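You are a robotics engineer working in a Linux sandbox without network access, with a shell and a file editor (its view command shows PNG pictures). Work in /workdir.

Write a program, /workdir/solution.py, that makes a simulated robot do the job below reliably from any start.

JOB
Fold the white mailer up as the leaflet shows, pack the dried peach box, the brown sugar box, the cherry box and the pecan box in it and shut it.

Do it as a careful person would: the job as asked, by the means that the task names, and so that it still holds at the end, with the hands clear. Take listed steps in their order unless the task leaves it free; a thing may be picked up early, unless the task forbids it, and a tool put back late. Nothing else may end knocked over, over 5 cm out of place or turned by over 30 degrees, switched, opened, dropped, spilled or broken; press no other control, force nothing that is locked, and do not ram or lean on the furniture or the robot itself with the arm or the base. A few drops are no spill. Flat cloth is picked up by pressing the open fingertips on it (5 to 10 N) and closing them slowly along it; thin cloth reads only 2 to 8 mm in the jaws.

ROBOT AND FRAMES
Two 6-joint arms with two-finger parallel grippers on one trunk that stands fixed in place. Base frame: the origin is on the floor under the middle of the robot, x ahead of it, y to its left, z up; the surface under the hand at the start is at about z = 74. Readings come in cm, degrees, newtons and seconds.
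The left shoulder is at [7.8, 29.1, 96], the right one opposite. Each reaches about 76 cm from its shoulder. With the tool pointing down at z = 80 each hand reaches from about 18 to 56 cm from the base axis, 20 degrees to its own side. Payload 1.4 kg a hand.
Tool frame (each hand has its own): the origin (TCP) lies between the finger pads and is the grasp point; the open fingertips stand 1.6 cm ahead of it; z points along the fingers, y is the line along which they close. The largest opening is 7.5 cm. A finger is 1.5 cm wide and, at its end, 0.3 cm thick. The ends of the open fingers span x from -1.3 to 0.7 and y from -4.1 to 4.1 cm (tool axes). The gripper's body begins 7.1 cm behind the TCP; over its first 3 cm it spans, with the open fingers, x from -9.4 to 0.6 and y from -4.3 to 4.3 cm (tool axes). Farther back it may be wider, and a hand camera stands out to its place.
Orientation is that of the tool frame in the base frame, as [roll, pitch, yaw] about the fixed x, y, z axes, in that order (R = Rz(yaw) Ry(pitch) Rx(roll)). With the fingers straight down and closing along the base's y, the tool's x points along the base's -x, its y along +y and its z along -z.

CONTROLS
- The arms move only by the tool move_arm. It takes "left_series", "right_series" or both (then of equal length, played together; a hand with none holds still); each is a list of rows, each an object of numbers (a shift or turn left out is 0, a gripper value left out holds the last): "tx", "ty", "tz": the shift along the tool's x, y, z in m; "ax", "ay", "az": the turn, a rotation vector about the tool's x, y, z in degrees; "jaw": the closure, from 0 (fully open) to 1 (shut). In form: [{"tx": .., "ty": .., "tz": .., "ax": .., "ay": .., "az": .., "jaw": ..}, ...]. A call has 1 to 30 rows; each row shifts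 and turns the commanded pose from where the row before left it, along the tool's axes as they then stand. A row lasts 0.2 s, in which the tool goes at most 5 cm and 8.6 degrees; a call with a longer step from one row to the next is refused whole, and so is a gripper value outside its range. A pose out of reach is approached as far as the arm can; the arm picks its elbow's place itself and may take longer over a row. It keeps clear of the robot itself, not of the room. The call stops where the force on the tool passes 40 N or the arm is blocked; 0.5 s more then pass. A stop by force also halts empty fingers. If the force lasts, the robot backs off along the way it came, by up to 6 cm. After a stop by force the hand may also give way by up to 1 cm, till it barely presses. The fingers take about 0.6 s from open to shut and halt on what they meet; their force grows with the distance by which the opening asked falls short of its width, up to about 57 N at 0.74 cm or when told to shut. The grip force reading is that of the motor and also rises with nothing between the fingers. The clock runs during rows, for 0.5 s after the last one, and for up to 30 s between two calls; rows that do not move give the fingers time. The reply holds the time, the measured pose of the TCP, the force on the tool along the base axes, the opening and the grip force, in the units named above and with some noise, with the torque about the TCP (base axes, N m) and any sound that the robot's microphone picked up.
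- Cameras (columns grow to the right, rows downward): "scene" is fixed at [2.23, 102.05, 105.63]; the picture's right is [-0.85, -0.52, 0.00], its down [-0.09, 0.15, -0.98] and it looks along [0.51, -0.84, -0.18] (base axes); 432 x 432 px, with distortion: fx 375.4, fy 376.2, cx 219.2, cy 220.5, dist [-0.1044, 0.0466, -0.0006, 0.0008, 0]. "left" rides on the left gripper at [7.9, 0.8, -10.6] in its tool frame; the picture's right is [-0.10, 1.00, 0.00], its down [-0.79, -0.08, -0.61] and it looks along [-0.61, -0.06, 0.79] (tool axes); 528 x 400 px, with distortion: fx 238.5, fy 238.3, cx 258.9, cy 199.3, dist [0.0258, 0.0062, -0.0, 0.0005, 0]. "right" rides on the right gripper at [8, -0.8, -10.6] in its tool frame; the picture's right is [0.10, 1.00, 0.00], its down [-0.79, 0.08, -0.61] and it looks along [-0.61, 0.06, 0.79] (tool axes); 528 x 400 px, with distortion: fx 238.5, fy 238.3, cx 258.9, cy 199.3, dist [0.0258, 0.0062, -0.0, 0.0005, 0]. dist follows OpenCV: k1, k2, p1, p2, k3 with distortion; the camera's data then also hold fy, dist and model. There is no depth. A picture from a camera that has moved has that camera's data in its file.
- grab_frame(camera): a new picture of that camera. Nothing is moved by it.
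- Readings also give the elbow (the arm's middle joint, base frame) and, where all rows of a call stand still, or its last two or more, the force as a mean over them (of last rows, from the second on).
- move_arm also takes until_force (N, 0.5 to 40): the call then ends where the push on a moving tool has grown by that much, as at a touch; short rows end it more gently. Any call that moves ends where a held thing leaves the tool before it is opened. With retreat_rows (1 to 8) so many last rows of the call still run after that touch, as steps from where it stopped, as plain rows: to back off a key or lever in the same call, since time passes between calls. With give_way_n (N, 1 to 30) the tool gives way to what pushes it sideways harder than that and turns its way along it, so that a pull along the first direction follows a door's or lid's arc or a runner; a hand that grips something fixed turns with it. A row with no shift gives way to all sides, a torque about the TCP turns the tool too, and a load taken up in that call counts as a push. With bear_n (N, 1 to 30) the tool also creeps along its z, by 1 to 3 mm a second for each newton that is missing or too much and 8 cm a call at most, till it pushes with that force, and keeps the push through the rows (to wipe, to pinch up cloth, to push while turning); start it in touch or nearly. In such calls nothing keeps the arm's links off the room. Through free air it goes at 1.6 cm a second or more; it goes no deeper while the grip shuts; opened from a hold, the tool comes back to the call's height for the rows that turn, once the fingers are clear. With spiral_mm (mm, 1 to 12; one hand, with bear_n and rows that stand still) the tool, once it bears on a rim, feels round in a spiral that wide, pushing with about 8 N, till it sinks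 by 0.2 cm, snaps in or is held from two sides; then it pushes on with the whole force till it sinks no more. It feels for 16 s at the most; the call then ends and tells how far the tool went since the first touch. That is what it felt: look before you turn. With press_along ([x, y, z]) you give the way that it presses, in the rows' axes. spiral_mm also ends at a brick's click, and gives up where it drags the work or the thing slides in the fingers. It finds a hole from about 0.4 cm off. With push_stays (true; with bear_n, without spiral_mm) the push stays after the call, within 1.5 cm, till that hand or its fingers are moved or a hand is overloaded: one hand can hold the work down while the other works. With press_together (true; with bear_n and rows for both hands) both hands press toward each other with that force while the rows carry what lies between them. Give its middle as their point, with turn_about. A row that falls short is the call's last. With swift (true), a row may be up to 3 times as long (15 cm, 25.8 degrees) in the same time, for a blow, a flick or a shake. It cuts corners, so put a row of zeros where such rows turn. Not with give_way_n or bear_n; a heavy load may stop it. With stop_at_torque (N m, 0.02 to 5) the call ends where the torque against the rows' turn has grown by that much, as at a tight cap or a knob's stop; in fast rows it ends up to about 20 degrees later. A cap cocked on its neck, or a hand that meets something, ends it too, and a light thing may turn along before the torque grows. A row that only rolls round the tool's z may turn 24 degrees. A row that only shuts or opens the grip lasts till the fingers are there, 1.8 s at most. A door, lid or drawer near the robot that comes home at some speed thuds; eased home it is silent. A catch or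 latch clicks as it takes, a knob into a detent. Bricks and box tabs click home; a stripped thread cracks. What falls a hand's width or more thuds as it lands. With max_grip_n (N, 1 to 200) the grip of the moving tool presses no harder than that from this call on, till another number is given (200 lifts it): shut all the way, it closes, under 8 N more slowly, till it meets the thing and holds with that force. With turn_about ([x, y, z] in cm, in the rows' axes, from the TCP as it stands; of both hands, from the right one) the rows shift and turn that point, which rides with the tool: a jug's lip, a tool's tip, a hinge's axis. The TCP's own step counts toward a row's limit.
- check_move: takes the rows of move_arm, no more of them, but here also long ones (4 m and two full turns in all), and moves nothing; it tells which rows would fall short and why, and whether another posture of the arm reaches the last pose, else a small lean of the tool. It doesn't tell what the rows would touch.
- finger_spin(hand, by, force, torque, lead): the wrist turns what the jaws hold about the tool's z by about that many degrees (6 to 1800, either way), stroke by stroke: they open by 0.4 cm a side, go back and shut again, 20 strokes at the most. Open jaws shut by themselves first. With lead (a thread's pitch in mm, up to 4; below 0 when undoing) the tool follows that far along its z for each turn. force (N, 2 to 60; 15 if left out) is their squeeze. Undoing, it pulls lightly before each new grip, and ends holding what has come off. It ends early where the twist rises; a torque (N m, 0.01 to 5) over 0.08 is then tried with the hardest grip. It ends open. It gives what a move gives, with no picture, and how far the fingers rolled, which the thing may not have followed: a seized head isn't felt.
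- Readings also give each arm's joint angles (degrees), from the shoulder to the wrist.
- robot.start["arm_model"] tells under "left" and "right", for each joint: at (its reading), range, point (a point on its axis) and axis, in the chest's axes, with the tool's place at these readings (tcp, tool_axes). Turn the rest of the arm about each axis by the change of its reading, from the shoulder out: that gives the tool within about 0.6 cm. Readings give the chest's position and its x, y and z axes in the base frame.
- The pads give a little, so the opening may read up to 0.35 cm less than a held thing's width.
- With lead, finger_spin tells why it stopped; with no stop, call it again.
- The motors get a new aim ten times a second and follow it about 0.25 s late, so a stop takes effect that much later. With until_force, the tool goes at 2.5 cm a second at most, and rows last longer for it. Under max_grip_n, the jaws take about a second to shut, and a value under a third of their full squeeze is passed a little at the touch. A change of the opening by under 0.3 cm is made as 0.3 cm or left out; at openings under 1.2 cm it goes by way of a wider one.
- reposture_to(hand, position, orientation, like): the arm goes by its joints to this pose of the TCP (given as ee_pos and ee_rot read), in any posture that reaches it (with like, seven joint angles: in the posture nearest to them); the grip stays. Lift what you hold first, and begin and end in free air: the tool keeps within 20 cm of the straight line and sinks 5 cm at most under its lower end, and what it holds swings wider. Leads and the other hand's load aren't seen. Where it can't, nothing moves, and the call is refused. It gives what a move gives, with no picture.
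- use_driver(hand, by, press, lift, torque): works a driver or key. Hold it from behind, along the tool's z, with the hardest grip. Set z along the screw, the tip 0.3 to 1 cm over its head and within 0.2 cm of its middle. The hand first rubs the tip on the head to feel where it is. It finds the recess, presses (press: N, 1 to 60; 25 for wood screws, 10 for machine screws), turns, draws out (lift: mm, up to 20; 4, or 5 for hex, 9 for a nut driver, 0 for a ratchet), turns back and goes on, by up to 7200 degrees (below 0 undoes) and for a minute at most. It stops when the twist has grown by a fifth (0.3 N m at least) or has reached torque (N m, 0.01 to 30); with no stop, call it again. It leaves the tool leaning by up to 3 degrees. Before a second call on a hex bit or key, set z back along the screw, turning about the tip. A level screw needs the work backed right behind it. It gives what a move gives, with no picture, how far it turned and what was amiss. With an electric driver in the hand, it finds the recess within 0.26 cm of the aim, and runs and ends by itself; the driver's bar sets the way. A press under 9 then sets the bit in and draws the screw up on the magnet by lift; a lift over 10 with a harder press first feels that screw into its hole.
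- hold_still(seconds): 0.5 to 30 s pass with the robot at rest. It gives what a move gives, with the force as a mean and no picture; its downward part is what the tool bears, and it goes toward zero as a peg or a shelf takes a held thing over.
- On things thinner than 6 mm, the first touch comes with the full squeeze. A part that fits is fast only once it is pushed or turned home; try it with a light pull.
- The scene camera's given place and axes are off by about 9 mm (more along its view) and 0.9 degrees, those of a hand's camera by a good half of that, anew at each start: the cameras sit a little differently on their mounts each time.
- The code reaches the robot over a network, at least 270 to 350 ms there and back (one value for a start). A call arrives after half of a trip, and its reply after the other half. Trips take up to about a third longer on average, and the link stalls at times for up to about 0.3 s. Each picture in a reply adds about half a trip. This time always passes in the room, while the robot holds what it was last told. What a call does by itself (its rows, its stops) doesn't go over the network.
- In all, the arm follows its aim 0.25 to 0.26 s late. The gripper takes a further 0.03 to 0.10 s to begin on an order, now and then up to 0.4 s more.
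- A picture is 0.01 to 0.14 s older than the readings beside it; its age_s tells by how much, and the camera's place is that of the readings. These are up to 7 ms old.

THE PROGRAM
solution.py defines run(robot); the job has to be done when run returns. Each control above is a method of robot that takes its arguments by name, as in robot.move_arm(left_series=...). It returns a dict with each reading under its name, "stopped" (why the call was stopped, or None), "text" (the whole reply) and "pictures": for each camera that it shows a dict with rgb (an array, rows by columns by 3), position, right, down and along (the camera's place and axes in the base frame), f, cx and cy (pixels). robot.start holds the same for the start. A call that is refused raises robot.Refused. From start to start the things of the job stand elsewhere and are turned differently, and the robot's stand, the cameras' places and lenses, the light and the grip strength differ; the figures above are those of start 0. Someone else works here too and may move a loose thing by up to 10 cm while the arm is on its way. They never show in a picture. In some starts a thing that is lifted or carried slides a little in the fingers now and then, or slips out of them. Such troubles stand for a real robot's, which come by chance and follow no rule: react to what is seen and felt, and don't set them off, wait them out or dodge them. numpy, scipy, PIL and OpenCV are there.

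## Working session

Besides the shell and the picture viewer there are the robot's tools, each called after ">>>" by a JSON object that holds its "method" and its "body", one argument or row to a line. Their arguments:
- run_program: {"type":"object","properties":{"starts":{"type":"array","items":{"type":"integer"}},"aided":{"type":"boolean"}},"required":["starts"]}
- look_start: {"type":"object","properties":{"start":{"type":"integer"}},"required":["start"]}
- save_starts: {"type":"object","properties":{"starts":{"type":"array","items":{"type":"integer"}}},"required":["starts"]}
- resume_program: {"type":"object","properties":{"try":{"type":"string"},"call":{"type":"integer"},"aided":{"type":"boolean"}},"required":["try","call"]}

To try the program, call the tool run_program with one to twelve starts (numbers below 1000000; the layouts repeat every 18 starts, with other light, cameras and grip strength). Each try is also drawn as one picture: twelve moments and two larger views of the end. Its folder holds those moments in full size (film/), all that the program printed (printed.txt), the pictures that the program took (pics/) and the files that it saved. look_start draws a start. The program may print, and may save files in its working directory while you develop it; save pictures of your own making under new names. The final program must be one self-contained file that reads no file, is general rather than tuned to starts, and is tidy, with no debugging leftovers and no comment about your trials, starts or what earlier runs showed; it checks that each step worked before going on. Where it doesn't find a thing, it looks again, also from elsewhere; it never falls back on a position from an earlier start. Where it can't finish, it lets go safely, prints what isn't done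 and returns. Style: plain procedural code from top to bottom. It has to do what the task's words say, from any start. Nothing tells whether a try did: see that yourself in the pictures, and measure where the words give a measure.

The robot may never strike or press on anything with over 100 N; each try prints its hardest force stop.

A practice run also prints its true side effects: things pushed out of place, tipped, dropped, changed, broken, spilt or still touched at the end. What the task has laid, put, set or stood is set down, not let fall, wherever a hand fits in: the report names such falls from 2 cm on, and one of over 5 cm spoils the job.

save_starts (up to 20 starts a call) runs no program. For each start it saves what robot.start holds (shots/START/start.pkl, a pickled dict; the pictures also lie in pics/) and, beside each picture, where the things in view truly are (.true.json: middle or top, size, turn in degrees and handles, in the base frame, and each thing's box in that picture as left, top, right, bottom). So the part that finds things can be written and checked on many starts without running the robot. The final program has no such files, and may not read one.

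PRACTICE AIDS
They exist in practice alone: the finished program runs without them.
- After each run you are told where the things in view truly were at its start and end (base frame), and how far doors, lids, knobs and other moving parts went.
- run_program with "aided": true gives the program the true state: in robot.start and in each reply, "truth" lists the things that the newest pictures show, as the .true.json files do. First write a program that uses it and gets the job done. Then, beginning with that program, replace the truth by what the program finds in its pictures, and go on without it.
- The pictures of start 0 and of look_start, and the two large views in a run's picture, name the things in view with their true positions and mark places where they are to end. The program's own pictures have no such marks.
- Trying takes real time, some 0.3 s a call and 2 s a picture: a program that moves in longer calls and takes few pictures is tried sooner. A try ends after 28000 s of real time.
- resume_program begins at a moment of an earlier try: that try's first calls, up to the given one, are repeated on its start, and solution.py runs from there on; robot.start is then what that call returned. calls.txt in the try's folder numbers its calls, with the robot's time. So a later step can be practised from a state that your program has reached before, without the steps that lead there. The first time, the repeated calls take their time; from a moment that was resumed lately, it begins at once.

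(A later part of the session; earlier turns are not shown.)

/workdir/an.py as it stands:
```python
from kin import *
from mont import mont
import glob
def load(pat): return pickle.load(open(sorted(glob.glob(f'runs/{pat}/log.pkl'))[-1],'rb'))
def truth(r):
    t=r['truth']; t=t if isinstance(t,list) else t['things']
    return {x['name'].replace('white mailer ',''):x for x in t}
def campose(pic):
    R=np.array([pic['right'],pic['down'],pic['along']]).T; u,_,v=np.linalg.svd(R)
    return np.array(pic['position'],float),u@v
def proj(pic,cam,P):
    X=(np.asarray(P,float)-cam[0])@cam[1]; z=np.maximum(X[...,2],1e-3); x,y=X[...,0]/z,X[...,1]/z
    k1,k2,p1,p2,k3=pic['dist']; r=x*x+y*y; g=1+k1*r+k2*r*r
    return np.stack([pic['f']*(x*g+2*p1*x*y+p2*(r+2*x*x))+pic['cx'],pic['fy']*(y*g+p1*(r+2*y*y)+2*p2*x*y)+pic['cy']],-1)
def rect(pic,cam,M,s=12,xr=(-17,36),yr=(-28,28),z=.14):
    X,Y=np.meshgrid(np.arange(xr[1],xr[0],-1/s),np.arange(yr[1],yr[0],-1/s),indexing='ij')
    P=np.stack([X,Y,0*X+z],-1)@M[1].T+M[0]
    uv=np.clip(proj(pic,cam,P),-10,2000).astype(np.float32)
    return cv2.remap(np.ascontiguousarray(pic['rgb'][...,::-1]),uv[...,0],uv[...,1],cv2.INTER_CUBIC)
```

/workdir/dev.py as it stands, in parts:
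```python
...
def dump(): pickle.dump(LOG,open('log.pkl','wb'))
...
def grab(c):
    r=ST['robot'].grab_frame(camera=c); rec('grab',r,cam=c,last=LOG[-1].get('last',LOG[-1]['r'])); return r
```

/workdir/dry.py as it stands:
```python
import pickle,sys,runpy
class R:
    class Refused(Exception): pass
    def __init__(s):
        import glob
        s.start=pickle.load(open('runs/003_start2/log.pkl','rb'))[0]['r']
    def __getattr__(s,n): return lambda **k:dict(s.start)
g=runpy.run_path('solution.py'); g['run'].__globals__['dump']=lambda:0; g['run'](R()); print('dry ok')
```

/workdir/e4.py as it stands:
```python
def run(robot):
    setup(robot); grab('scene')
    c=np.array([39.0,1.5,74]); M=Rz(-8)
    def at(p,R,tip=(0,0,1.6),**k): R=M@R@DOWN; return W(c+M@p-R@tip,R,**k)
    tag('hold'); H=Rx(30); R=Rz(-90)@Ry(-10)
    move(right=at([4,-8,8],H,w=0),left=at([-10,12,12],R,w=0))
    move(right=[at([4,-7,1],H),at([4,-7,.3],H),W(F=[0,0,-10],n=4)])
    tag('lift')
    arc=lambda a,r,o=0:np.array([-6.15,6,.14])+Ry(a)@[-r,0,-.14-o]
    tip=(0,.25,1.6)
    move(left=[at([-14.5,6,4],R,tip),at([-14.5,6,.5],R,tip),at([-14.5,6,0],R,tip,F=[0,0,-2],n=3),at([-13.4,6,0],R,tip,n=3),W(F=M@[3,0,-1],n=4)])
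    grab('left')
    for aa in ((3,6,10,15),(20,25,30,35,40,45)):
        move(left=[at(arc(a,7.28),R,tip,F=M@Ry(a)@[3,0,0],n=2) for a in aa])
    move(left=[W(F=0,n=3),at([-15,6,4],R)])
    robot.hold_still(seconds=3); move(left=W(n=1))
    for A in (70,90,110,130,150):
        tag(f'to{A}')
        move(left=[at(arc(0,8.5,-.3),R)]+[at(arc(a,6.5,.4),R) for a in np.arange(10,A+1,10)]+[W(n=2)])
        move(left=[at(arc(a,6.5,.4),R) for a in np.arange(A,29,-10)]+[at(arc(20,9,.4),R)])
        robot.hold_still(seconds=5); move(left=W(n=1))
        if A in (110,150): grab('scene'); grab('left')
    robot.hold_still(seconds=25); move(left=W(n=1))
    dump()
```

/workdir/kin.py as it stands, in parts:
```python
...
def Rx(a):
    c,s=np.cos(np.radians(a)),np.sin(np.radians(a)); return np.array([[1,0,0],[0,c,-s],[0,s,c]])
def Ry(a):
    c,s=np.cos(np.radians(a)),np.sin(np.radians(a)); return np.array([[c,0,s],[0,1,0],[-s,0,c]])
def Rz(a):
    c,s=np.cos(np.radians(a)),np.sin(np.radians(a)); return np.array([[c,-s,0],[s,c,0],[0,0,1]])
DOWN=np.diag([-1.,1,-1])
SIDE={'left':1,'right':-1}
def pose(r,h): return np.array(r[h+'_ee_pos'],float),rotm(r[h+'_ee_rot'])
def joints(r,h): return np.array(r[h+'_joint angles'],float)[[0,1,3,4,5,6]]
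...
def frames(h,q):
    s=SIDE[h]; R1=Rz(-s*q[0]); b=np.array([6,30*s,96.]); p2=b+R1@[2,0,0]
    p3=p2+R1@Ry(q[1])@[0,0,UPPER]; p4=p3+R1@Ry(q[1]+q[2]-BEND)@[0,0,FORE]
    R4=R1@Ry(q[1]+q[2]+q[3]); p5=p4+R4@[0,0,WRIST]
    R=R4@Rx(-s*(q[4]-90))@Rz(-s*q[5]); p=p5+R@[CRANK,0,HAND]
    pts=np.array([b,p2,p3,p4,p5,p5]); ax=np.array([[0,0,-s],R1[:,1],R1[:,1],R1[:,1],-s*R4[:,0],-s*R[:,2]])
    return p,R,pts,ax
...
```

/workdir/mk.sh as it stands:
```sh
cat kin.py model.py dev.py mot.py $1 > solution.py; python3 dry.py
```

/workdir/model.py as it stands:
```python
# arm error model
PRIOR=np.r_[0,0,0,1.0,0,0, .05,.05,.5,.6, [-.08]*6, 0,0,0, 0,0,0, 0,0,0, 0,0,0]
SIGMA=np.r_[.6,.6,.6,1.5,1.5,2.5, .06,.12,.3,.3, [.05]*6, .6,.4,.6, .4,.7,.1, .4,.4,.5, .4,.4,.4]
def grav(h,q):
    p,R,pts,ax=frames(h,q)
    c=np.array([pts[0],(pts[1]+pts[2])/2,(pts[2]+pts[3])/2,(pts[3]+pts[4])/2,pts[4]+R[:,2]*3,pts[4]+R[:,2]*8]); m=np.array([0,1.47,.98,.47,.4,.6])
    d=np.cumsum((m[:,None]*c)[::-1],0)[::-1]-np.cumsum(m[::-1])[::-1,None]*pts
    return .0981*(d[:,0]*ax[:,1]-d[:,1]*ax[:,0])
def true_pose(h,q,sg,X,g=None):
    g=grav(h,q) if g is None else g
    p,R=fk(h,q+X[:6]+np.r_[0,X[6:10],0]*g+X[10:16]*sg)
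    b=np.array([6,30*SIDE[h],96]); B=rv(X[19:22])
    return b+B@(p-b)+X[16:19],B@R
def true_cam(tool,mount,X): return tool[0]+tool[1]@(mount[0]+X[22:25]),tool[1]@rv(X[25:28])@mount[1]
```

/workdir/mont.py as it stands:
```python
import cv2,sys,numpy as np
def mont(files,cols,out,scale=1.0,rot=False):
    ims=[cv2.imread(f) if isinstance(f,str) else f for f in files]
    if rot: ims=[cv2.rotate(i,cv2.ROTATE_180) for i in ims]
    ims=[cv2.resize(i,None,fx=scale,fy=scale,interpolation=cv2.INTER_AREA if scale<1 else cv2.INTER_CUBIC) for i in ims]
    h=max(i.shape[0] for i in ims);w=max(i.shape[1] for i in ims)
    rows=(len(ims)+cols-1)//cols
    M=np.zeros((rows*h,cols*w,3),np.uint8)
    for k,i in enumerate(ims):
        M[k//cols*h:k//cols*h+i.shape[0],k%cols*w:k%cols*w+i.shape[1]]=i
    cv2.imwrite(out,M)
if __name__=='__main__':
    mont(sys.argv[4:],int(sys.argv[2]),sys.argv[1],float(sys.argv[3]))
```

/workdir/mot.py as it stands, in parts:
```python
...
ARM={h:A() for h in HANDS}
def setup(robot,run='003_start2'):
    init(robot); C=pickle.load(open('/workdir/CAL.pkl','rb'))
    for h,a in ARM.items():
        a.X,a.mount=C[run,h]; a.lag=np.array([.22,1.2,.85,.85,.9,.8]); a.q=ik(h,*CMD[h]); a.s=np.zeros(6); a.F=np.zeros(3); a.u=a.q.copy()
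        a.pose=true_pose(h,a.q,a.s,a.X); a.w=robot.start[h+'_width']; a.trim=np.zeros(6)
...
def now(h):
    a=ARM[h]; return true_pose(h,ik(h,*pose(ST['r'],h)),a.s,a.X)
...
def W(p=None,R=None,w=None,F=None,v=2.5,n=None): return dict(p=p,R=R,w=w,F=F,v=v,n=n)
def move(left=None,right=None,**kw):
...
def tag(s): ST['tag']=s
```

>>> {"method": "run_program", "body": {
  "starts": [2],
  "aided": true
}}

```text
start 2: the program ran to its end; ended at 121 s after 36 calls; force stops 0; side effects: gift is still touched; picture: runs/008_start2/film.png
truly, at the start (base frame, cm): white mailer middle [39.0, 1.5, 74.1], turned -98.0 degrees; dried peach box middle [56.1, 38.4, 75.2], turned -106.0 degrees; white mailer inside top [39.4, 1.5, 74.3], turned -98.0 degrees; brown sugar box middle [49.1, -33.2, 75.2], turned 78.0 degrees; cherry box middle [35.1, 34.0, 75.0], turned 117.0 degrees; pecan box middle [29.1, -28.4, 75.0], turned 1.0 degrees; white mailer left front ear middle [31.1, 15.0, 74.1], turned to -0.0 degrees (shut 90.0, open 0.0); white mailer right front ear middle [27.8, -9.3, 74.1], turned to -0.0 degrees (shut 90.0, open 0.0); white mailer left outer wall middle [40.9, 14.9, 74.1], turned to 0.0 degrees (shut 90.0, open 0.0); white mailer left wall top middle [41.4, 18.8, 74.1], turned to 0.0 degrees (shut 90.0, open 0.0); white mailer front wall middle [29.4, 2.8, 74.1], turned to 0.0 degrees (shut 90.0, open 0.0); white mailer left inner wall middle [41.9, 22.7, 74.1], turned to 0.0 degrees (shut 90.0, open 0.0); white mailer right outer wall middle [37.2, -11.9, 74.1], turned to -0.0 degrees (shut 90.0, open 0.0); white mailer right wall top middle [36.7, -15.8, 74.1], turned to 0.0 degrees (shut 90.0, open 0.0); white mailer right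 inner wall middle [36.2, -19.7, 74.1], turned to 0.0 degrees (shut 90.0, open 0.0); white mailer left back ear middle [50.3, 12.4, 74.1], turned to 0.0 degrees (shut 90.0, open 0.0)
truly, at the end (base frame, cm): white mailer middle [39.2, 1.6, 74.1], turned -98.0 degrees; dried peach box middle [56.1, 38.4, 75.2], turned -106.0 degrees; white mailer inside top [39.6, 1.5, 74.3], turned -98.0 degrees; brown sugar box middle [49.1, -33.2, 75.2], turned 78.0 degrees; cherry box middle [35.1, 34.0, 75.0], turned 117.0 degrees; pecan box middle [29.1, -28.4, 75.0], turned 1.0 degrees; white mailer right outer wall middle [37.2, -11.8, 74.1], turned to 0.0 degrees (shut 90.0, open 0.0); white mailer right back ear middle [47.0, -12.0, 74.2], turned to 0.0 degrees (shut 90.0, open 0.0); white mailer front wall middle [29.5, 3.0, 74.2], turned to 0.8 degrees (shut 90.0, open 0.0); white mailer left front ear middle [31.3, 15.1, 74.2], turned to -0.0 degrees (shut 90.0, open 0.0); white mailer right wall top middle [36.7, -15.7, 74.2], turned to -0.0 degrees (shut 90.0, open 0.0); white mailer back wall middle [48.9, 0.2, 74.1], turned to 0.0 degrees (shut 90.0, open 0.0); white mailer right inner wall middle [36.1, -19.6, 74.2], turned to -0.0 degrees (shut 90.0, open 0.0); white mailer right front ear middle [27.8, -9.2, 74.2], turned to -0.0 degrees (shut 90.0, open 0.0); white mailer right lid wing middle [56.8, -12.5, 74.2], turned to 0.0 degrees (shut 90.0, open 0.0); white mailer left outer wall middle [41.1, 14.9, 74.2], turned to -0.0 degrees (shut 90.0, open 0.0)
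truly, parts that move: white mailer left front ear turns from 90 (shut) to 0 (open) degrees: -0 at the start, -0 to -0 on the way, -0 at the end; white mailer right front ear turns from 90 (shut) to 0 (open) degrees: -0 at the start, -0 to -0 on the way, -0 at the end; white mailer left outer wall turns from 90 (shut) to 0 (open) degrees: 0 at the start, 0 to 0 on the way, -0 at the end; white mailer left wall top turns from 90 (shut) to 0 (open) degrees: 0 at the start, 0 to 0 on the way, -0 at the end; white mailer front wall turns from 90 (shut) to 0 (open) degrees: 0 at the start, 0 to 0.8 on the way, 0.8 at the end; white mailer left inner wall turns from 90 (shut) to 0 (open) degrees: 0 at the start, 0 to 0 on the way, 0 at the end; white mailer right outer wall turns from 90 (shut) to 0 (open) degrees: -0 at the start, -0 to -0 on the way, 0 at the end; white mailer right wall top turns from 90 (shut) to 0 (open) degrees: 0 at the start, 0 to 0 on the way, -0 at the end
```

```bash
cd /workdir; python3 show.py
```

```text
2 hold L[-10.4 12.1 11.8] e[-0.3 0.1 -0.2] w0.0 R[ 3.9 -8.2 7.8] e[-0.1 -0.2 -0.2] w0.0 M[0. 0. 0.1] -98 0
3 hold L[-10.2 11.9 11.8] e[-0.2 -0.1 -0.2] w0.0 R[ 3.4 -7.5 0.1] e[-0.6 -0.5 -0.2] w0.0 M[0.1 0. 0.1] -98 0
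4 lift L[-13.4 6.3 0.2] e[0.3 0.2 0.2] w0.0 M[0.1 0. 0.2] -98 0
6 lift L[-11.7 5.2 2.2] e[ 1.7 -0.8 0.3] w0.0 M[0.2 0. 0.1] -98 0
7 lift L[-10.6 5.6 5.1] e[ 1. -0.4 -0.1] w0.0
8 lift L[-15.2 6.4 3.8] e[-0.2 0.4 -0.1] w0.0
9 lift L[-14.9 6.1 3.9] e[ 0.1 0.1 -0.1] w0.0
10 to70 L[-9.3 6. 6. ] e[-0.4 0. -0.1] w0.0
11 to70 L[-14.8 6.2 2.8] e[0. 0.2 0.1] w0.0
12 to70
13 to90 L[-7. 6. 6.4] e[-0.3 -0. -0.2] w0.0
14 to90 L[-14.8 6.4 2.7] e[-0. 0.4 -0. ] w0.0
15 to90 L[-14.7 6.3 2.6] e[ 0.1 0.3 -0.1] w0.0
16 to110 L[-4.6 6. 6.5] e[-0.1 -0. 0.1] w0.0
17 to110 L[-14.7 6.3 3. ] e[0.1 0.3 0.3] w0.0
18 to110 L[-14.7 6.2 2.9] e[0.1 0.1 0.2] w0.0
21 to130 L[-2.6 5.9 5.3] e[-0.2 -0.1 -0.2] w0.0
22 to130 L[-15. 6.2 2.7] e[-0.2 0.2 -0. ] w0.0
23 to130 L[-15. 6.1 2.7] e[-0.2 0.1 -0. ] w0.0
24 to150 L[-0.8 5.6 3.9] e[-0. -0.4 0. ] w0.0
25 to150 L[-14.7 6.1 2.8] e[0.1 0. 0.1] w0.0
26 to150 L[-14.6 5.9 2.8] e[ 0.2 -0.1 0.1] w0.0 M[0.2 0.1 0.1] -98 0
29 to150 L[-14.7 5.9 2.8] e[ 0.1 -0.1 0.1] w0.0
```

```bash
cd /workdir; sed -i 's/F=\[0,0,-10\]/F=[0,0,-16]/; s/F=\[0,0,-2\]/F=[0,0,-3]/; s/W(F=M@\[3,0,-1\],n=4)/W(F=M@[6,0,-3.5],n=6)/; s/Ry(a)@\[3,0,0\]/Ry(a)@[5,0,0]/; s/Rz(-90)@Ry(-10)/Rz(-90)/' e4.py; sh mk.sh e4.py
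```

```text
dry ok
```

>>> {"method": "run_program", "body": {
  "starts": [2],
  "aided": true
}}

```text
start 2: the program ran to its end; ended at 121 s after 36 calls; force stops 0; side effects: gift is still touched; picture: runs/009_start2/film.png
truly, at the start (base frame, cm): white mailer middle [39.0, 1.5, 74.1], turned -98.0 degrees; dried peach box middle [56.1, 38.4, 75.2], turned -106.0 degrees; white mailer inside top [39.4, 1.5, 74.3], turned -98.0 degrees; brown sugar box middle [49.1, -33.2, 75.2], turned 78.0 degrees; cherry box middle [35.1, 34.0, 75.0], turned 117.0 degrees; pecan box middle [29.1, -28.4, 75.0], turned 1.0 degrees; white mailer left front ear middle [31.1, 15.0, 74.1], turned to -0.0 degrees (shut 90.0, open 0.0); white mailer right front ear middle [27.8, -9.3, 74.1], turned to -0.0 degrees (shut 90.0, open 0.0); white mailer left outer wall middle [40.9, 14.9, 74.1], turned to 0.0 degrees (shut 90.0, open 0.0); white mailer left wall top middle [41.4, 18.8, 74.1], turned to 0.0 degrees (shut 90.0, open 0.0); white mailer front wall middle [29.4, 2.8, 74.1], turned to 0.0 degrees (shut 90.0, open 0.0); white mailer left inner wall middle [41.9, 22.7, 74.1], turned to 0.0 degrees (shut 90.0, open 0.0); white mailer right outer wall middle [37.2, -11.9, 74.1], turned to -0.0 degrees (shut 90.0, open 0.0); white mailer right wall top middle [36.7, -15.8, 74.1], turned to 0.0 degrees (shut 90.0, open 0.0); white mailer right inner wall middle [36.2, -19.7, 74.1], turned to 0.0 degrees (shut 90.0, open 0.0); white mailer left back ear middle [50.3, 12.4, 74.1], turned to 0.0 degrees (shut 90.0, open 0.0)
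truly, at the end (base frame, cm): white mailer middle [39.2, 1.6, 74.1], turned -99.0 degrees; dried peach box middle [56.1, 38.4, 75.2], turned -106.0 degrees; white mailer inside top [39.6, 1.5, 74.3], turned -99.0 degrees; brown sugar box middle [49.1, -33.2, 75.2], turned 78.0 degrees; cherry box middle [35.1, 34.0, 75.0], turned 117.0 degrees; white mailer right outer wall middle [37.2, -11.8, 74.1], turned to 0.0 degrees (shut 90.0, open 0.0); white mailer right back ear middle [46.9, -12.0, 74.2], turned to 0.0 degrees (shut 90.0, open 0.0); white mailer front wall middle [29.5, 3.0, 74.2], turned to 0.7 degrees (shut 90.0, open 0.0); white mailer left front ear middle [31.5, 15.1, 74.2], turned to -0.0 degrees (shut 90.0, open 0.0); white mailer right wall top middle [36.6, -15.7, 74.2], turned to -0.0 degrees (shut 90.0, open 0.0); white mailer back wall middle [48.9, 0.1, 74.1], turned to 0.0 degrees (shut 90.0, open 0.0); white mailer right inner wall middle [36.0, -19.6, 74.2], turned to -0.0 degrees (shut 90.0, open 0.0); white mailer right front ear middle [27.8, -9.1, 74.2], turned to 0.0 degrees (shut 90.0, open 0.0); white mailer right lid wing middle [56.7, -12.6, 74.2], turned to 0.0 degrees (shut 90.0, open 0.0); white mailer left outer wall middle [41.2, 14.9, 74.2], turned to -0.0 degrees (shut 90.0, open 0.0); white mailer lid middle [58.4, -1.3, 74.2], turned to -0.0 degrees (shut 90.0, open 0.0)
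truly, parts that move: white mailer left front ear turns from 90 (shut) to 0 (open) degrees: -0 at the start, -0 to -0 on the way, -0 at the end; white mailer right front ear turns from 90 (shut) to 0 (open) degrees: -0 at the start, -0 to -0 on the way, 0 at the end; white mailer left outer wall turns from 90 (shut) to 0 (open) degrees: 0 at the start, 0 to 0 on the way, -0 at the end; white mailer left wall top turns from 90 (shut) to 0 (open) degrees: 0 at the start, 0 to 0 on the way, -0 at the end; white mailer front wall turns from 90 (shut) to 0 (open) degrees: 0 at the start, 0 to 0.7 on the way, 0.7 at the end; white mailer left inner wall turns from 90 (shut) to 0 (open) degrees: 0 at the start, 0 to 0 on the way, 0 at the end; white mailer right outer wall turns from 90 (shut) to 0 (open) degrees: -0 at the start, -0 to -0 on the way, 0 at the end; white mailer right wall top turns from 90 (shut) to 0 (open) degrees: 0 at the start, 0 to 0 on the way, -0 at the end
```

```bash
cd /workdir; python3 show.py
```

```text
2 hold L[-10.4 12.1 11.9] e[-0.3 0.1 -0.1] w0.0 R[ 3.9 -8.2 7.8] e[-0.1 -0.2 -0.2] w0.0 M[0. 0. 0.1] -98 0
3 hold L[-10.2 12. 11.6] e[-0.2 -0.1 -0.4] w0.0 R[ 3.4 -7.5 -0. ] e[-0.6 -0.5 -0.3] w0.0 M[0.1 0. 0.1] -98 0
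4 lift L[-13.3 6.3 0.1] e[0.4 0.3 0.1] w0.0
6 lift L[-11.1 4.7 2.1] e[ 2.3 -1.3 0.2] w0.0 M[0.2 0.1 0.1] -98 0
7 lift L[-9.8 5.2 5. ] e[ 1.7 -0.7 -0.2] w0.0
8 lift L[-15.2 6.4 3.9] e[-0.2 0.4 -0.1] w0.0
9 lift L[-15. 6. 3.8] e[-0. 0. -0.2] w0.0
10 to70 L[-9.2 6.2 6. ] e[-0.3 0.2 -0.1] w0.0
11 to70 L[-14.8 6.3 2.7] e[-0. 0.3 0. ] w0.0
12 to70 L[-14.9 6.2 2.7] e[-0.1 0.2 -0. ] w0.0
13 to90 L[-7. 6.2 6.5] e[-0.3 0.1 -0.2] w0.0
14 to90 L[-14.9 6.4 2.6] e[-0.1 0.4 -0.1] w0.0
15 to90 L[-14.9 6.3 2.6] e[-0.1 0.3 -0.1] w0.0
16 to110 L[-4.5 6.2 6.4] e[-0.1 0.2 -0. ] w0.0
17 to110 L[-14.9 6.3 2.8] e[-0.1 0.3 0.1] w0.0
18 to110 L[-14.9 6.1 2.8] e[-0.1 0.2 0.1] w0.0
21 to130 L[-2.6 6.1 5.2] e[-0.2 0.1 -0.2] w0.0
22 to130 L[-15. 6.3 2.5] e[-0.2 0.3 -0.2] w0.0
23 to130 L[-15.1 6.2 2.5] e[-0.3 0.2 -0.3] w0.0
24 to150 L[-0.8 6. 3.7] e[-0. -0. -0.1] w0.0 M[0.2 0.1 0.1] -99 0
25 to150 L[-14.8 6. 2.6] e[ 0. 0. -0.1] w0.0
26 to150 L[-14.8 5.9 2.6] e[ 0. -0.1 -0.1] w0.0
29 to150 L[-14.9 5.9 2.6] e[-0.1 -0.1 -0.1] w0.0
```

```bash
cd /workdir; cp e4.py e6.py; cat > e4.py <<'E'
def run(robot):
    setup(robot); grab('scene')
    c=np.array([39.0,1.5,74]); M=Rz(-8)
    def at(p,R,tip=(0,0,1.6),**k): R=M@R@DOWN; return W(c+M@p-R@tip,R,**k)
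    tag('hold'); H=Rx(30); R=Rz(-90)
    move(right=at([4,-8,8],H,w=0),left=at([-10,12,12],R,w=0))
    move(right=[at([4,-7,1],H),at([4,-7,.3],H),W(F=[0,0,-16],n=4)])
    arc=lambda a,r,o=0:np.array([-6.15,3,.14])+Ry(a)@[-r,0,-.14-o]
    out=[]
    for name,R,tip,w in (('vert',Rz(-90),(0,.25,1.6),0),('ramp',Ry(-12)@Rz(-90),(0,.25,1.6),0),('pad',Ry(-10)@Rz(-90),(0,-2,1.6),4),('pad20',Ry(-20)@Rz(-90),(0,-2,1.6),4),('slope',Rz(-20),(-.5,0,1.6),0)):
        tag(name)
        move(left=[at([-14.5,3,4],R,tip,w=w),at([-14.5,3,.5],R,tip),at([-14.5,3,0],R,tip,F=[0,0,-3],n=3),at([-13.4,3,0],R,tip,n=3),W(F=M@[5,0,-3.5],n=6)])
        s=name
        for k,(z,f) in enumerate(((0,-3.5),(0,-2),(0,-1),(0,0),(.2,0),(.4,0),(.6,0),(.8,0),(1.1,0),(1.5,0))):
            r=move(left=at([-13.4,3,z],R,tip,F=M@[5,0,f],n=1)); p,Q=now('left'); p=M.T@(p+Q@tip-c)
            s+=f" | {p[0]:.2f} {p[2]:.2f} {truth(r)['front wall']['now']}"
        out.append(s)
        move(left=[W(F=0,n=3),at([-15,3,4],R,tip)])
    open('o.txt','w').write('\n'.join(out))
    dump()
E
cat >> dev.py <<'E'
def truth(r):
    t=r['truth']; t=t if isinstance(t,list) else t['things']
    return {x['name'].replace('white mailer ',''):x for x in t}
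E
sh mk.sh e4.py
```

```text
dry ok
```

>>> {"method": "run_program", "body": {
  "starts": [2],
  "aided": true
}}

```text
start 2: the program crashed; ended at 27 s after 16 calls; force stops 0; side effects: gift is still touched; picture: runs/010_start2/film.png
truly, at the start (base frame, cm): white mailer middle [39.0, 1.5, 74.1], turned -98.0 degrees; dried peach box middle [56.1, 38.4, 75.2], turned -106.0 degrees; white mailer inside top [39.4, 1.5, 74.3], turned -98.0 degrees; brown sugar box middle [49.1, -33.2, 75.2], turned 78.0 degrees; cherry box middle [35.1, 34.0, 75.0], turned 117.0 degrees; pecan box middle [29.1, -28.4, 75.0], turned 1.0 degrees; white mailer left front ear middle [31.1, 15.0, 74.1], turned to -0.0 degrees (shut 90.0, open 0.0); white mailer right front ear middle [27.8, -9.3, 74.1], turned to -0.0 degrees (shut 90.0, open 0.0); white mailer left outer wall middle [40.9, 14.9, 74.1], turned to 0.0 degrees (shut 90.0, open 0.0); white mailer left wall top middle [41.4, 18.8, 74.1], turned to 0.0 degrees (shut 90.0, open 0.0); white mailer front wall middle [29.4, 2.8, 74.1], turned to 0.0 degrees (shut 90.0, open 0.0); white mailer left inner wall middle [41.9, 22.7, 74.1], turned to 0.0 degrees (shut 90.0, open 0.0); white mailer right outer wall middle [37.2, -11.9, 74.1], turned to -0.0 degrees (shut 90.0, open 0.0); white mailer right wall top middle [36.7, -15.8, 74.1], turned to 0.0 degrees (shut 90.0, open 0.0); white mailer right inner wall middle [36.2, -19.7, 74.1], turned to 0.0 degrees (shut 90.0, open 0.0); white mailer left back ear middle [50.3, 12.4, 74.1], turned to 0.0 degrees (shut 90.0, open 0.0)
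truly, at the end (base frame, cm): white mailer middle [39.3, 1.6, 74.1], turned -99.0 degrees; dried peach box middle [56.1, 38.4, 75.2], turned -106.0 degrees; white mailer inside top [39.7, 1.5, 74.3], turned -99.0 degrees; brown sugar box middle [49.1, -33.2, 75.2], turned 78.0 degrees; cherry box middle [35.1, 34.0, 75.0], turned 117.0 degrees; pecan box middle [29.1, -28.4, 75.0], turned 1.0 degrees; white mailer right outer wall middle [37.2, -11.8, 74.2], turned to 0.0 degrees (shut 90.0, open 0.0); white mailer front wall middle [29.6, 3.1, 74.2], turned to 0.1 degrees (shut 90.0, open 0.0); white mailer right back ear middle [47.0, -12.0, 74.2], turned to 0.0 degrees (shut 90.0, open 0.0); white mailer right wall top middle [36.6, -15.7, 74.2], turned to -0.0 degrees (shut 90.0, open 0.0); white mailer back wall middle [49.0, 0.1, 74.1], turned to 0.0 degrees (shut 90.0, open 0.0); white mailer left front ear middle [31.6, 15.2, 74.2], turned to 0.0 degrees (shut 90.0, open 0.0); white mailer right inner wall middle [36.0, -19.6, 74.2], turned to -0.0 degrees (shut 90.0, open 0.0); white mailer right front ear middle [27.9, -9.1, 74.2], turned to 0.0 degrees (shut 90.0, open 0.0); white mailer right lid wing middle [56.8, -12.7, 74.2], turned to 0.0 degrees (shut 90.0, open 0.0); white mailer lid middle [58.5, -1.4, 74.2], turned to -0.0 degrees (shut 90.0, open 0.0)
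truly, parts that move: white mailer left front ear turns from 90 (shut) to 0 (open) degrees: -0 at the start, -0 to -0 on the way, 0 at the end; white mailer right front ear turns from 90 (shut) to 0 (open) degrees: -0 at the start, -0 to -0 on the way, 0 at the end; white mailer left outer wall turns from 90 (shut) to 0 (open) degrees: 0 at the start, 0 to 0 on the way, -0 at the end; white mailer left wall top turns from 90 (shut) to 0 (open) degrees: 0 at the start, 0 to 0 on the way, 0 at the end; white mailer front wall turns from 90 (shut) to 0 (open) degrees: 0 at the start, 0 to 6.4 on the way, 0.1 at the end; white mailer left inner wall turns from 90 (shut) to 0 (open) degrees: 0 at the start, 0 to 0 on the way, 0 at the end; white mailer right outer wall turns from 90 (shut) to 0 (open) degrees: -0 at the start, -0 to -0 on the way, 0 at the end; white mailer right wall top turns from 90 (shut) to 0 (open) degrees: 0 at the start, 0 to 0 on the way, -0 at the end
Traceback (most recent call last):
  File "solution.py", line 166, in run
    move(left=[at([-14.5,3,4],R,tip,w=w),at([-14.5,3,.5],R,tip),at([-14.5,3,0],R,tip,F=[0,0,-3],n=3),at([-13.4,3,0],R,tip,n=3),W(F=M@[5,0,-3.5],n=6)])
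    ~~~~^^^^^^^^^^^^^^^^^^^^^^^^^^^^^^^^^^^^^^^^^^^^^^^^^^^^^^^^^^^^^^^^^^^^^^^^^^^^^^^^^^^^^^^^^^^^^^^^^^^^^^^^^^^^^^^^^^^^^^^^^^^^^^^^^^^^^^^^^^^^^^
  File "solution.py", line 143, in move
    if r['stopped'] or 'out of reach' in r['text']: dump(); raise Exception(f"{r['stopped']} {[l for l in r['text'].splitlines() if 'reach' in l]}")
                                                            ^^^^^^^^^^^^^^^^^^^^^^^^^^^^^^^^^^^^^^^^^^^^^^^^^^^^^^^^^^^^^^^^^^^^^^^^^^^^^^^^^^^^^^^^
Exception: None ["left hand out of reach, approached as far as the arm can: row 7 (row 7: the arm would meet the robot's body; short by 0.4 cm and 0.0 degrees)"]
```

```bash
cd /workdir; cat runs/010*/o.txt
```

```text
cat: 'runs/010*/o.txt': No such file or directory
```

```bash
cd /workdir; python3 - <<'E'
from an import *
L=load('*');c=np.array([39.0,1.5,74]); M=Rz(-8)
for e in L[4:]:
    p,Q=e['now']['left']; print(M.T@(p+Q@[0,.25,1.6]-c),truth(e['r'])['front wall']['now'],e['r']['left_wrist_force'])
p,Q=pose(L[-1]['r'],'left'); print(p,p+Q@[8.7,.8,-11.5],joints(L[-1]['r'],'left'),frames('left',joints(L[-1]['r'],'left'))[2])
V=pickle.load(open('V.pkl','rb'))
ims=[]
def draw(pic,cam):
    im=(255*(pic['rgb'][...,::-1]/255)**.5).astype(np.uint8).copy()
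    for x,z,col in ((15,90,(0,0,255)),(15,84,(0,255,0)),(20,74,(255,0,0))):
        P=np.c_[np.full(91,x),np.linspace(-45,45,91),np.full(91,z)]; ok=((P-cam[0])@cam[1])[:,2]>3
        for u in proj(pic,cam,P[ok]):
            if abs(u).max()<2000: cv2.circle(im,tuple(u.astype(int)),1,col,-1)
    ims.append(im)
for k in (4,14): draw(V[k]['pic'],V[k]['cam'])
e=[e for e in load('004_start2') if e['kind']=='grab'][0]; pic=e['r']['pictures']['left']; draw(pic,campose(pic))
for s in (2,8,12):
    pic=pickle.load(open(f'shots/{s}/start.pkl','rb'))['pictures']['scene']; draw(pic,campose(pic))
mont(ims,3,'v/a.png',.8)
E
```

```text
[-13.1    3.03   0.1 ] 0.2 [-2.8, 0.0, -1.0]
[-13.08   3.05   0.11] 0.2 [-4.5, -0.2, -1.3]
[-13.04   3.02   0.11] 0.3 [-4.9, 0.7, -2.6]
[-13.03   3.04   0.12] 0.3 [-6.0, 0.7, -3.4]
[-13.     3.07   0.13] 0.4 [-5.7, 1.3, -3.5]
[-12.98   3.09   0.15] 0.5 [-4.7, -0.3, -4.7]
[-12.94   3.11   0.26] 1.3 [-4.8, 0.5, -5.1]
[-12.93   3.11   0.47] 2.9 [-5.4, 0.4, -4.9]
[-12.91   3.16   0.56] 3.6 [-4.5, 1.6, -5.1]
[-12.85   3.21   0.94] 6.4 [-4.8, 0.0, -6.2]
[-12.09   3.08   1.51] 0.1 [-2.7, -0.1, -5.3]
[-14.91   2.9    4.13] 0.1 [3.3, -3.7, -0.9]
[-15.2    3.77   0.02] 0.1 [1.2, -0.2, 5.9]
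[23.58  6.58 75.75] [23.66 15.41 87.18] [ 62.9  27.8 128.   18.   98.2 -36.3] [[  6.    30.    96.  ]
 [  6.91  28.22  96.  ]
 [ 12.52  17.26 119.35]
 [ 19.59   3.45  99.47]
 [ 19.95   2.74  92.12]
 [ 19.95   2.74  92.12]]
```

View /workdir/v/a.png

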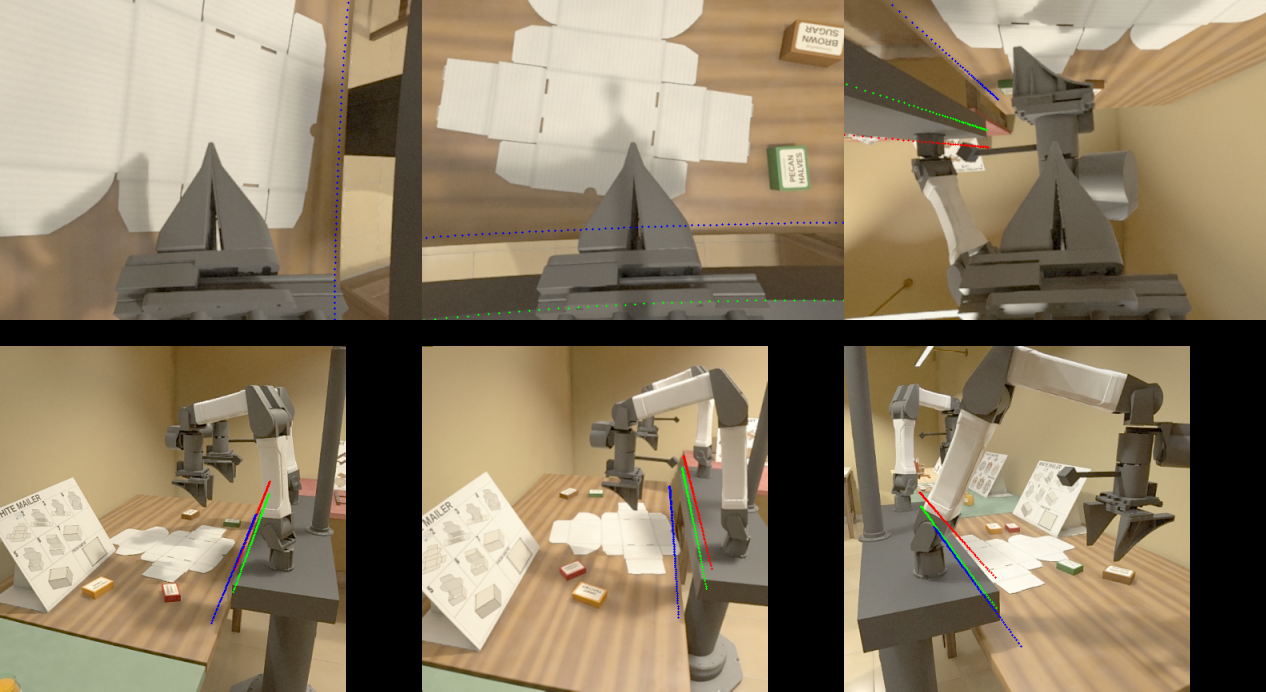

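```bash
cd /workdir; python3 - <<'E'
s=open('e4.py').read()
s=s.replace("    move(right=at([4,-8,8],H,w=0),left=at([-10,12,12],R,w=0))\n","""    move(right=at([5,-12,8],Rx(10),w=0),left=at([5,12,8],Rx(-10),w=0))
    move(**{h:[at([5,12*s,1],Rx(-10*s)),at([5,12*s,.3],Rx(-10*s)),W(F=[0,0,-5],n=4)] for h,s in SIDE.items()})
    tag('drag')
    for f in (.25,.5,.75,1):
        move(**{h:at(np.array([4,-3,0])*f+Rz(8*f)@[5,12*s,.3],Rx(-10*s),n=4) for h,s in SIDE.items()})
    move(**{h:[W(F=0,n=4),W(ARM[h].pose[0]+[0,0,6])] for h,s in SIDE.items()})
    m=truth(ST['r'])['white mailer']; c=np.array(m['centre'][:2]+[74]); M=Rz(m['yaw']+90)
    move(right=at([4,-8,8],H,w=0),left=at([-10,12,12],R,w=0))
""")
s=s.replace("    open('o.txt'","        open('o.txt'").replace("((0,-3.5),(0,-2),(0,-1),(0,0),(.2,0),(.4,0),(.6,0),(.8,0),(1.1,0),(1.5,0))","((0,-3.5),(0,0),(3,0),(6,0),(10,0),(15,0),(20,0),(30,0))").replace("at([-13.4,3,z],R,tip,F=M@[5,0,f],n=1)","at(arc(z,7.28),R,tip,F=M@Ry(z)@[5,0,f],n=2)")
s=s.replace("        move(left=[W(F=0,n=3),at([-15,3,4],R,tip)])\n","""        r=move(left=[W(F=0,n=3),at([-15,3,4],R,tip)]); out.append(str(truth(r)['front wall']['now']))
        if truth(r)['front wall']['now']>1.5: move(left=[at([-12,3,7],Rz(-90),w=0),at([-12,3,0],Rz(-90),F=[0,0,-4]),W(n=3),at([-12,3,5],Rz(-90),F=0)])
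""")
open('e4.py','w').write(s)
E
sh mk.sh e4.py
```

```text
dry ok
```

>>> {"method": "run_program", "body": {
  "starts": [2],
  "aided": true
}}

```text
start 2: the program ran to its end; ended at 102 s after 60 calls; force stops 0; side effects: gift is still touched; picture: runs/011_start2/film.png
truly, at the start (base frame, cm): white mailer middle [39.0, 1.5, 74.1], turned -98.0 degrees; dried peach box middle [56.1, 38.4, 75.2], turned -106.0 degrees; white mailer inside top [39.4, 1.5, 74.3], turned -98.0 degrees; brown sugar box middle [49.1, -33.2, 75.2], turned 78.0 degrees; cherry box middle [35.1, 34.0, 75.0], turned 117.0 degrees; pecan box middle [29.1, -28.4, 75.0], turned 1.0 degrees; white mailer left front ear middle [31.1, 15.0, 74.1], turned to -0.0 degrees (shut 90.0, open 0.0); white mailer right front ear middle [27.8, -9.3, 74.1], turned to -0.0 degrees (shut 90.0, open 0.0); white mailer left outer wall middle [40.9, 14.9, 74.1], turned to 0.0 degrees (shut 90.0, open 0.0); white mailer left wall top middle [41.4, 18.8, 74.1], turned to 0.0 degrees (shut 90.0, open 0.0); white mailer front wall middle [29.4, 2.8, 74.1], turned to 0.0 degrees (shut 90.0, open 0.0); white mailer left inner wall middle [41.9, 22.7, 74.1], turned to 0.0 degrees (shut 90.0, open 0.0); white mailer right outer wall middle [37.2, -11.9, 74.1], turned to -0.0 degrees (shut 90.0, open 0.0); white mailer right wall top middle [36.7, -15.8, 74.1], turned to 0.0 degrees (shut 90.0, open 0.0); white mailer right inner wall middle [36.2, -19.7, 74.1], turned to 0.0 degrees (shut 90.0, open 0.0); white mailer left back ear middle [50.3, 12.4, 74.1], turned to 0.0 degrees (shut 90.0, open 0.0)
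truly, at the end (base frame, cm): white mailer middle [41.2, -0.4, 74.1], turned -93.0 degrees; dried peach box middle [56.1, 38.4, 75.2], turned -106.0 degrees; white mailer inside top [41.6, -0.4, 74.3], turned -93.0 degrees; brown sugar box middle [49.1, -33.2, 75.2], turned 78.0 degrees; cherry box middle [35.1, 34.0, 75.0], turned 117.0 degrees; pecan box middle [29.1, -28.4, 75.0], turned 1.0 degrees; white mailer right outer wall middle [40.5, -13.9, 74.1], turned to 0.0 degrees (shut 90.0, open 0.0); white mailer right back ear middle [50.2, -13.2, 74.2], turned to 0.0 degrees (shut 90.0, open 0.0); white mailer front wall middle [31.5, 0.1, 74.2], turned to 0.4 degrees (shut 90.0, open 0.0); white mailer right wall top middle [40.2, -17.9, 74.2], turned to 0.0 degrees (shut 90.0, open 0.0); white mailer back wall middle [51.0, -1.0, 74.1], turned to 0.0 degrees (shut 90.0, open 0.0); white mailer left front ear middle [32.2, 12.4, 74.2], turned to -0.0 degrees (shut 90.0, open 0.0); white mailer right inner wall middle [40.0, -21.8, 74.2], turned to -0.0 degrees (shut 90.0, open 0.0); white mailer right front ear middle [30.9, -12.1, 74.2], turned to -0.0 degrees (shut 90.0, open 0.0); white mailer right lid wing middle [60.0, -12.9, 74.2], turned to 0.0 degrees (shut 90.0, open 0.0); white mailer lid middle [60.6, -1.5, 74.2], turned to -0.0 degrees (shut 90.0, open 0.0)
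truly, parts that move: white mailer left front ear turns from 90 (shut) to 0 (open) degrees: -0 at the start, -0 to -0 on the way, -0 at the end; white mailer right front ear turns from 90 (shut) to 0 (open) degrees: -0 at the start, -0 to -0 on the way, -0 at the end; white mailer left outer wall turns from 90 (shut) to 0 (open) degrees: 0 at the start, 0 to 0 on the way, 0 at the end; white mailer left wall top turns from 90 (shut) to 0 (open) degrees: 0 at the start, 0 to 0 on the way, 0 at the end; white mailer front wall turns from 90 (shut) to 0 (open) degrees: 0 at the start, 0 to 7 on the way, 0.4 at the end; white mailer left inner wall turns from 90 (shut) to 0 (open) degrees: 0 at the start, 0 to 0 on the way, 0 at the end; white mailer right outer wall turns from 90 (shut) to 0 (open) degrees: -0 at the start, -0 to -0 on the way, 0 at the end; white mailer right wall top turns from 90 (shut) to 0 (open) degrees: 0 at the start, 0 to 0.1 on the way, 0 at the end
```

```bash
cd /workdir; cat runs/011*/o.txt; echo; python3 show.py | head -8
```

```text
vert | -13.08 0.09 0.2 | -13.00 0.14 0.2 | -12.98 0.27 1.1 | -12.96 0.56 3.2 | -13.00 0.86 5.4 | -11.40 2.18 0.1 | -11.12 2.36 0.1 | -10.64 3.39 0.1
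0.1
ramp | -12.96 0.28 0.2 | -12.87 0.33 0.2 | -12.17 0.81 -0.0 | -11.51 1.43 -0.0 | -11.29 1.71 -0.0 | -11.25 2.25 -0.0 | -11.21 2.78 -0.0 | -10.74 3.86 -0.0
-0.0
pad | -12.99 0.11 0.1 | -12.91 0.20 0.4 | -12.89 0.29 1.1 | -12.88 0.61 3.5 | -12.91 1.06 7.0 | -11.37 2.06 0.1 | -11.15 2.53 0.1 | -10.81 3.54 0.1
0.1
pad20 | -11.55 0.80 0.0 | -10.92 1.27 0.0 | -10.95 1.32 0.0 | -10.97 1.67 0.0 | -11.11 2.07 0.0 | -11.27 2.49 0.0 | -11.25 2.96 0.0 | -11.05 3.82 0.0
0.0
slope | -13.23 0.00 0.0 | -13.15 0.04 0.0 | -13.08 0.18 0.6 | -13.11 0.43 2.6 | -12.34 1.18 0.4 | -10.29 2.05 0.4 | -10.46 2.28 0.4 | -10.08 3.44 0.4
0.4
2 hold L[ 4.5 12. 7.9] e[-0.4 -0. -0.1] w0.0 R[ 4.5 -12.4 7.8] e[-0.5 -0.4 -0.2] w0.0 M[0. 0. 0.1] -98 0
3 hold L[ 4.5 12. 0.2] e[-0.5 -0. -0.1] w0.0 R[ 4.7 -12.2 0.2] e[-0.3 -0.2 -0.1] w0.0 M[0. 0. 0.2] -98 0
4 drag L[ 4.6 11.9 0.2] e[-1. 0.5 -0.1] w0.0 R[ 4.8 -12.4 0.3] e[-1.5 0.2 -0.1] w0.0
5 drag L[ 4.9 11.7 0.2] e[-1.2 0.9 -0.1] w0.0 R[ 5.7 -12.7 0.3] e[-2. 0.4 -0. ] w0.0 M[ 0.5 -0.2 0.2] -97 0
6 drag L[ 5.2 11.3 0.2] e[-1.4 1. -0.1] w0.0 R[ 7. -13.1 0.2] e[-2.1 0.5 -0.1] w0.0 M[ 1.3 -0.7 0.2] -95 0
7 drag L[ 5.8 10.7 0.2] e[-1.4 1.1 -0.1] w0.0 R[ 8.5 -13.7 0.2] e[-2. 0.4 -0.1] w0.0 M[ 2.1 -1.4 0.2] -93 0
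8 drag L[7.4 9.6 6.1] e[ 0.2 0.1 -0.2] w0.0 R[ 10.5 -13.8 6.4] e[-0.1 0.4 0.1] w0.0 M[ 2.3 -1.7 0.2] -92 0
9 drag L[-9.1 9.4 12.1] e[-0.1 0.2 0.1] w0.0 R[ 7.1 -9.4 7.6] e[ 0. -0.2 -0.4] w0.0
```

```bash
cd /workdir; cat > e4.py <<'E'
def run(robot):
    setup(robot); grab('scene')
    c=np.array([39.0,1.5,74]); M=Rz(-8); out=[]
    def at(p,R,tip=(0,0,1.6),**k): R=M@R@DOWN; return W(c+M@p-R@tip,R,**k)
    def note(s,*names):
        p,Q=now('left'); e=M.T@(p-ARM['left'].pose[0]); T=truth(ST['r'])
        out.append(f"{s} e{e.round(1)} F{(M.T@ST['r']['left_wrist_force']).round(0)} "+' '.join(str(T[n]['now']) if n in T else '?' for n in names)); open('o.txt','w').write('\n'.join(out))
    H=Rx(30); R=Rz(-90); tip=(0,.25,1.6)
    move(right=at([4,-8,8],H,w=0),left=at([-10,12,12],R,w=0))
    move(right=[at([4,-2,1],H),at([4,-2,.3],H),W(F=[0,0,-22],n=4)])
    grab('left')
    # side chain
    R=Rx(0); tip=(0,-.25,1.6); N=('left outer wall','left wall top','left inner wall')
    arc=lambda a,r,o=0:np.array([2,9.83,.14])+Rx(a)@[0,r,-.14-o]
    move(left=[at([2,26,4],R,tip),at([2,26,.5],R,tip),at([2,26,0],R,tip,F=[0,0,-3],n=3),at([2,24.9,0],R,tip,n=3),W(F=M@[0,-5,-3],n=4)]); grab('left')
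    for a in (3,6,10,15,20,25,30,40):
        move(left=at(arc(a,15.05),R,tip,F=M@Rx(a)@[0,-4,0],n=3)); note(f'side{a}',*N)
    move(left=[W(F=0,n=3),at([2,27,10],R)]); note('free',*N)
    robot.hold_still(seconds=10); move(left=W(n=1)); note('free',*N)
    # front wall
    R=Rz(-90); tip=(0,.25,1.6); N=('front wall',)
    arc=lambda a,r,o=0:np.array([-6.15,3,.14])+Ry(a)@[-r,0,-.14-o]
    move(left=[at([-10,20,14],R),at([-14.5,3,4],R,tip),at([-14.5,3,.5],R,tip),at([-14.5,3,0],R,tip,F=[0,0,-3],n=3),at([-13.4,3,0],R,tip,n=3)]); grab('scene')
    move(left=W(F=M@[13,0,-6],n=8),right=W(F=M@[-5,0,-22],n=8))
    for a in (0,3,6,10,15,20,25,30,40,50):
        move(left=at(arc(a,7.28),R,tip,F=M@Ry(a)@[13,0,0],n=3)); note(f'front{a}',*N)
    move(left=[W(F=0,n=3),at([-15,3,4],R)]); note('free',*N)
    for A in (70,90,110,130):
        move(left=[at(arc(0,8.5,-.3),R)]+[at(arc(a,6.5,.4),R) for a in np.arange(10,A+1,10)]+[W(n=2)]); note(f'to{A}',*N)
        move(left=[at(arc(a,6.5,.4),R) for a in np.arange(A,29,-10)]+[at(arc(20,9,.4),R)]); note('free',*N)
    robot.hold_still(seconds=25); move(left=W(n=1)); note('free',*N)
    dump()
E
sh mk.sh e4.py
```

```text
dry ok
```

>>> {"method": "run_program", "body": {
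  "starts": [2],
  "aided": true
}}

```text
start 2: the program ran to its end; ended at 120 s after 42 calls; force stops 0; side effects: gift is still touched; picture: runs/012_start2/film.png
truly, at the start (base frame, cm): white mailer middle [39.0, 1.5, 74.1], turned -98.0 degrees; dried peach box middle [56.1, 38.4, 75.2], turned -106.0 degrees; white mailer inside top [39.4, 1.5, 74.3], turned -98.0 degrees; brown sugar box middle [49.1, -33.2, 75.2], turned 78.0 degrees; cherry box middle [35.1, 34.0, 75.0], turned 117.0 degrees; pecan box middle [29.1, -28.4, 75.0], turned 1.0 degrees; white mailer left front ear middle [31.1, 15.0, 74.1], turned to -0.0 degrees (shut 90.0, open 0.0); white mailer right front ear middle [27.8, -9.3, 74.1], turned to -0.0 degrees (shut 90.0, open 0.0); white mailer left outer wall middle [40.9, 14.9, 74.1], turned to 0.0 degrees (shut 90.0, open 0.0); white mailer left wall top middle [41.4, 18.8, 74.1], turned to 0.0 degrees (shut 90.0, open 0.0); white mailer front wall middle [29.4, 2.8, 74.1], turned to 0.0 degrees (shut 90.0, open 0.0); white mailer left inner wall middle [41.9, 22.7, 74.1], turned to 0.0 degrees (shut 90.0, open 0.0); white mailer right outer wall middle [37.2, -11.9, 74.1], turned to -0.0 degrees (shut 90.0, open 0.0); white mailer right wall top middle [36.7, -15.8, 74.1], turned to 0.0 degrees (shut 90.0, open 0.0); white mailer right inner wall middle [36.2, -19.7, 74.1], turned to 0.0 degrees (shut 90.0, open 0.0); white mailer left back ear middle [50.3, 12.4, 74.1], turned to 0.0 degrees (shut 90.0, open 0.0)
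truly, at the end (base frame, cm): white mailer middle [39.0, 1.6, 74.1], turned -98.0 degrees; dried peach box middle [56.1, 38.4, 75.2], turned -106.0 degrees; white mailer inside top [39.4, 1.5, 74.3], turned -98.0 degrees; brown sugar box middle [49.1, -33.2, 75.2], turned 78.0 degrees; cherry box middle [35.1, 34.0, 75.0], turned 117.0 degrees; white mailer back wall middle [48.8, 0.2, 74.2], turned to 0.0 degrees (shut 90.0, open 0.0); white mailer front wall middle [29.4, 2.9, 74.8], turned to 9.5 degrees (shut 90.0, open 0.0); white mailer right back ear middle [46.9, -11.9, 74.2], turned to 0.0 degrees (shut 90.0, open 0.0); white mailer right outer wall middle [37.1, -11.8, 74.2], turned to 0.0 degrees (shut 90.0, open 0.0); white mailer left front ear middle [31.3, 15.1, 74.7], turned to 0.0 degrees (shut 90.0, open 0.0); white mailer right wall top middle [36.6, -15.7, 74.2], turned to -0.0 degrees (shut 90.0, open 0.0); white mailer lid middle [58.3, -1.2, 74.2], turned to -0.0 degrees (shut 90.0, open 0.0); white mailer right front ear middle [27.8, -9.2, 74.7], turned to 0.0 degrees (shut 90.0, open 0.0); white mailer left back ear middle [50.4, 12.3, 74.2], turned to 0.0 degrees (shut 90.0, open 0.0); white mailer left outer wall middle [41.0, 14.9, 74.2], turned to 0.7 degrees (shut 90.0, open 0.0); white mailer right lid wing middle [56.7, -12.5, 74.2], turned to 0.0 degrees (shut 90.0, open 0.0)
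truly, parts that move: white mailer left front ear turns from 90 (shut) to 0 (open) degrees: -0 at the start, -0 to -0 on the way, 0 at the end; white mailer right front ear turns from 90 (shut) to 0 (open) degrees: -0 at the start, -0 to -0 on the way, 0 at the end; white mailer left outer wall turns from 90 (shut) to 0 (open) degrees: 0 at the start, 0 to 11.3 on the way, 0.7 at the end; white mailer left wall top turns from 90 (shut) to 0 (open) degrees: 0 at the start, -0.8 to 11 on the way, -0.7 at the end; white mailer front wall turns from 90 (shut) to 0 (open) degrees: 0 at the start, 0 to 21.9 on the way, 9.5 at the end; white mailer left inner wall turns from 90 (shut) to 0 (open) degrees: 0 at the start, -0.8 to 10.4 on the way, -0.8 at the end; white mailer right outer wall turns from 90 (shut) to 0 (open) degrees: -0 at the start, -0 to -0 on the way, 0 at the end; white mailer right wall top turns from 90 (shut) to 0 (open) degrees: 0 at the start, 0 to 0 on the way, -0 at the end
```

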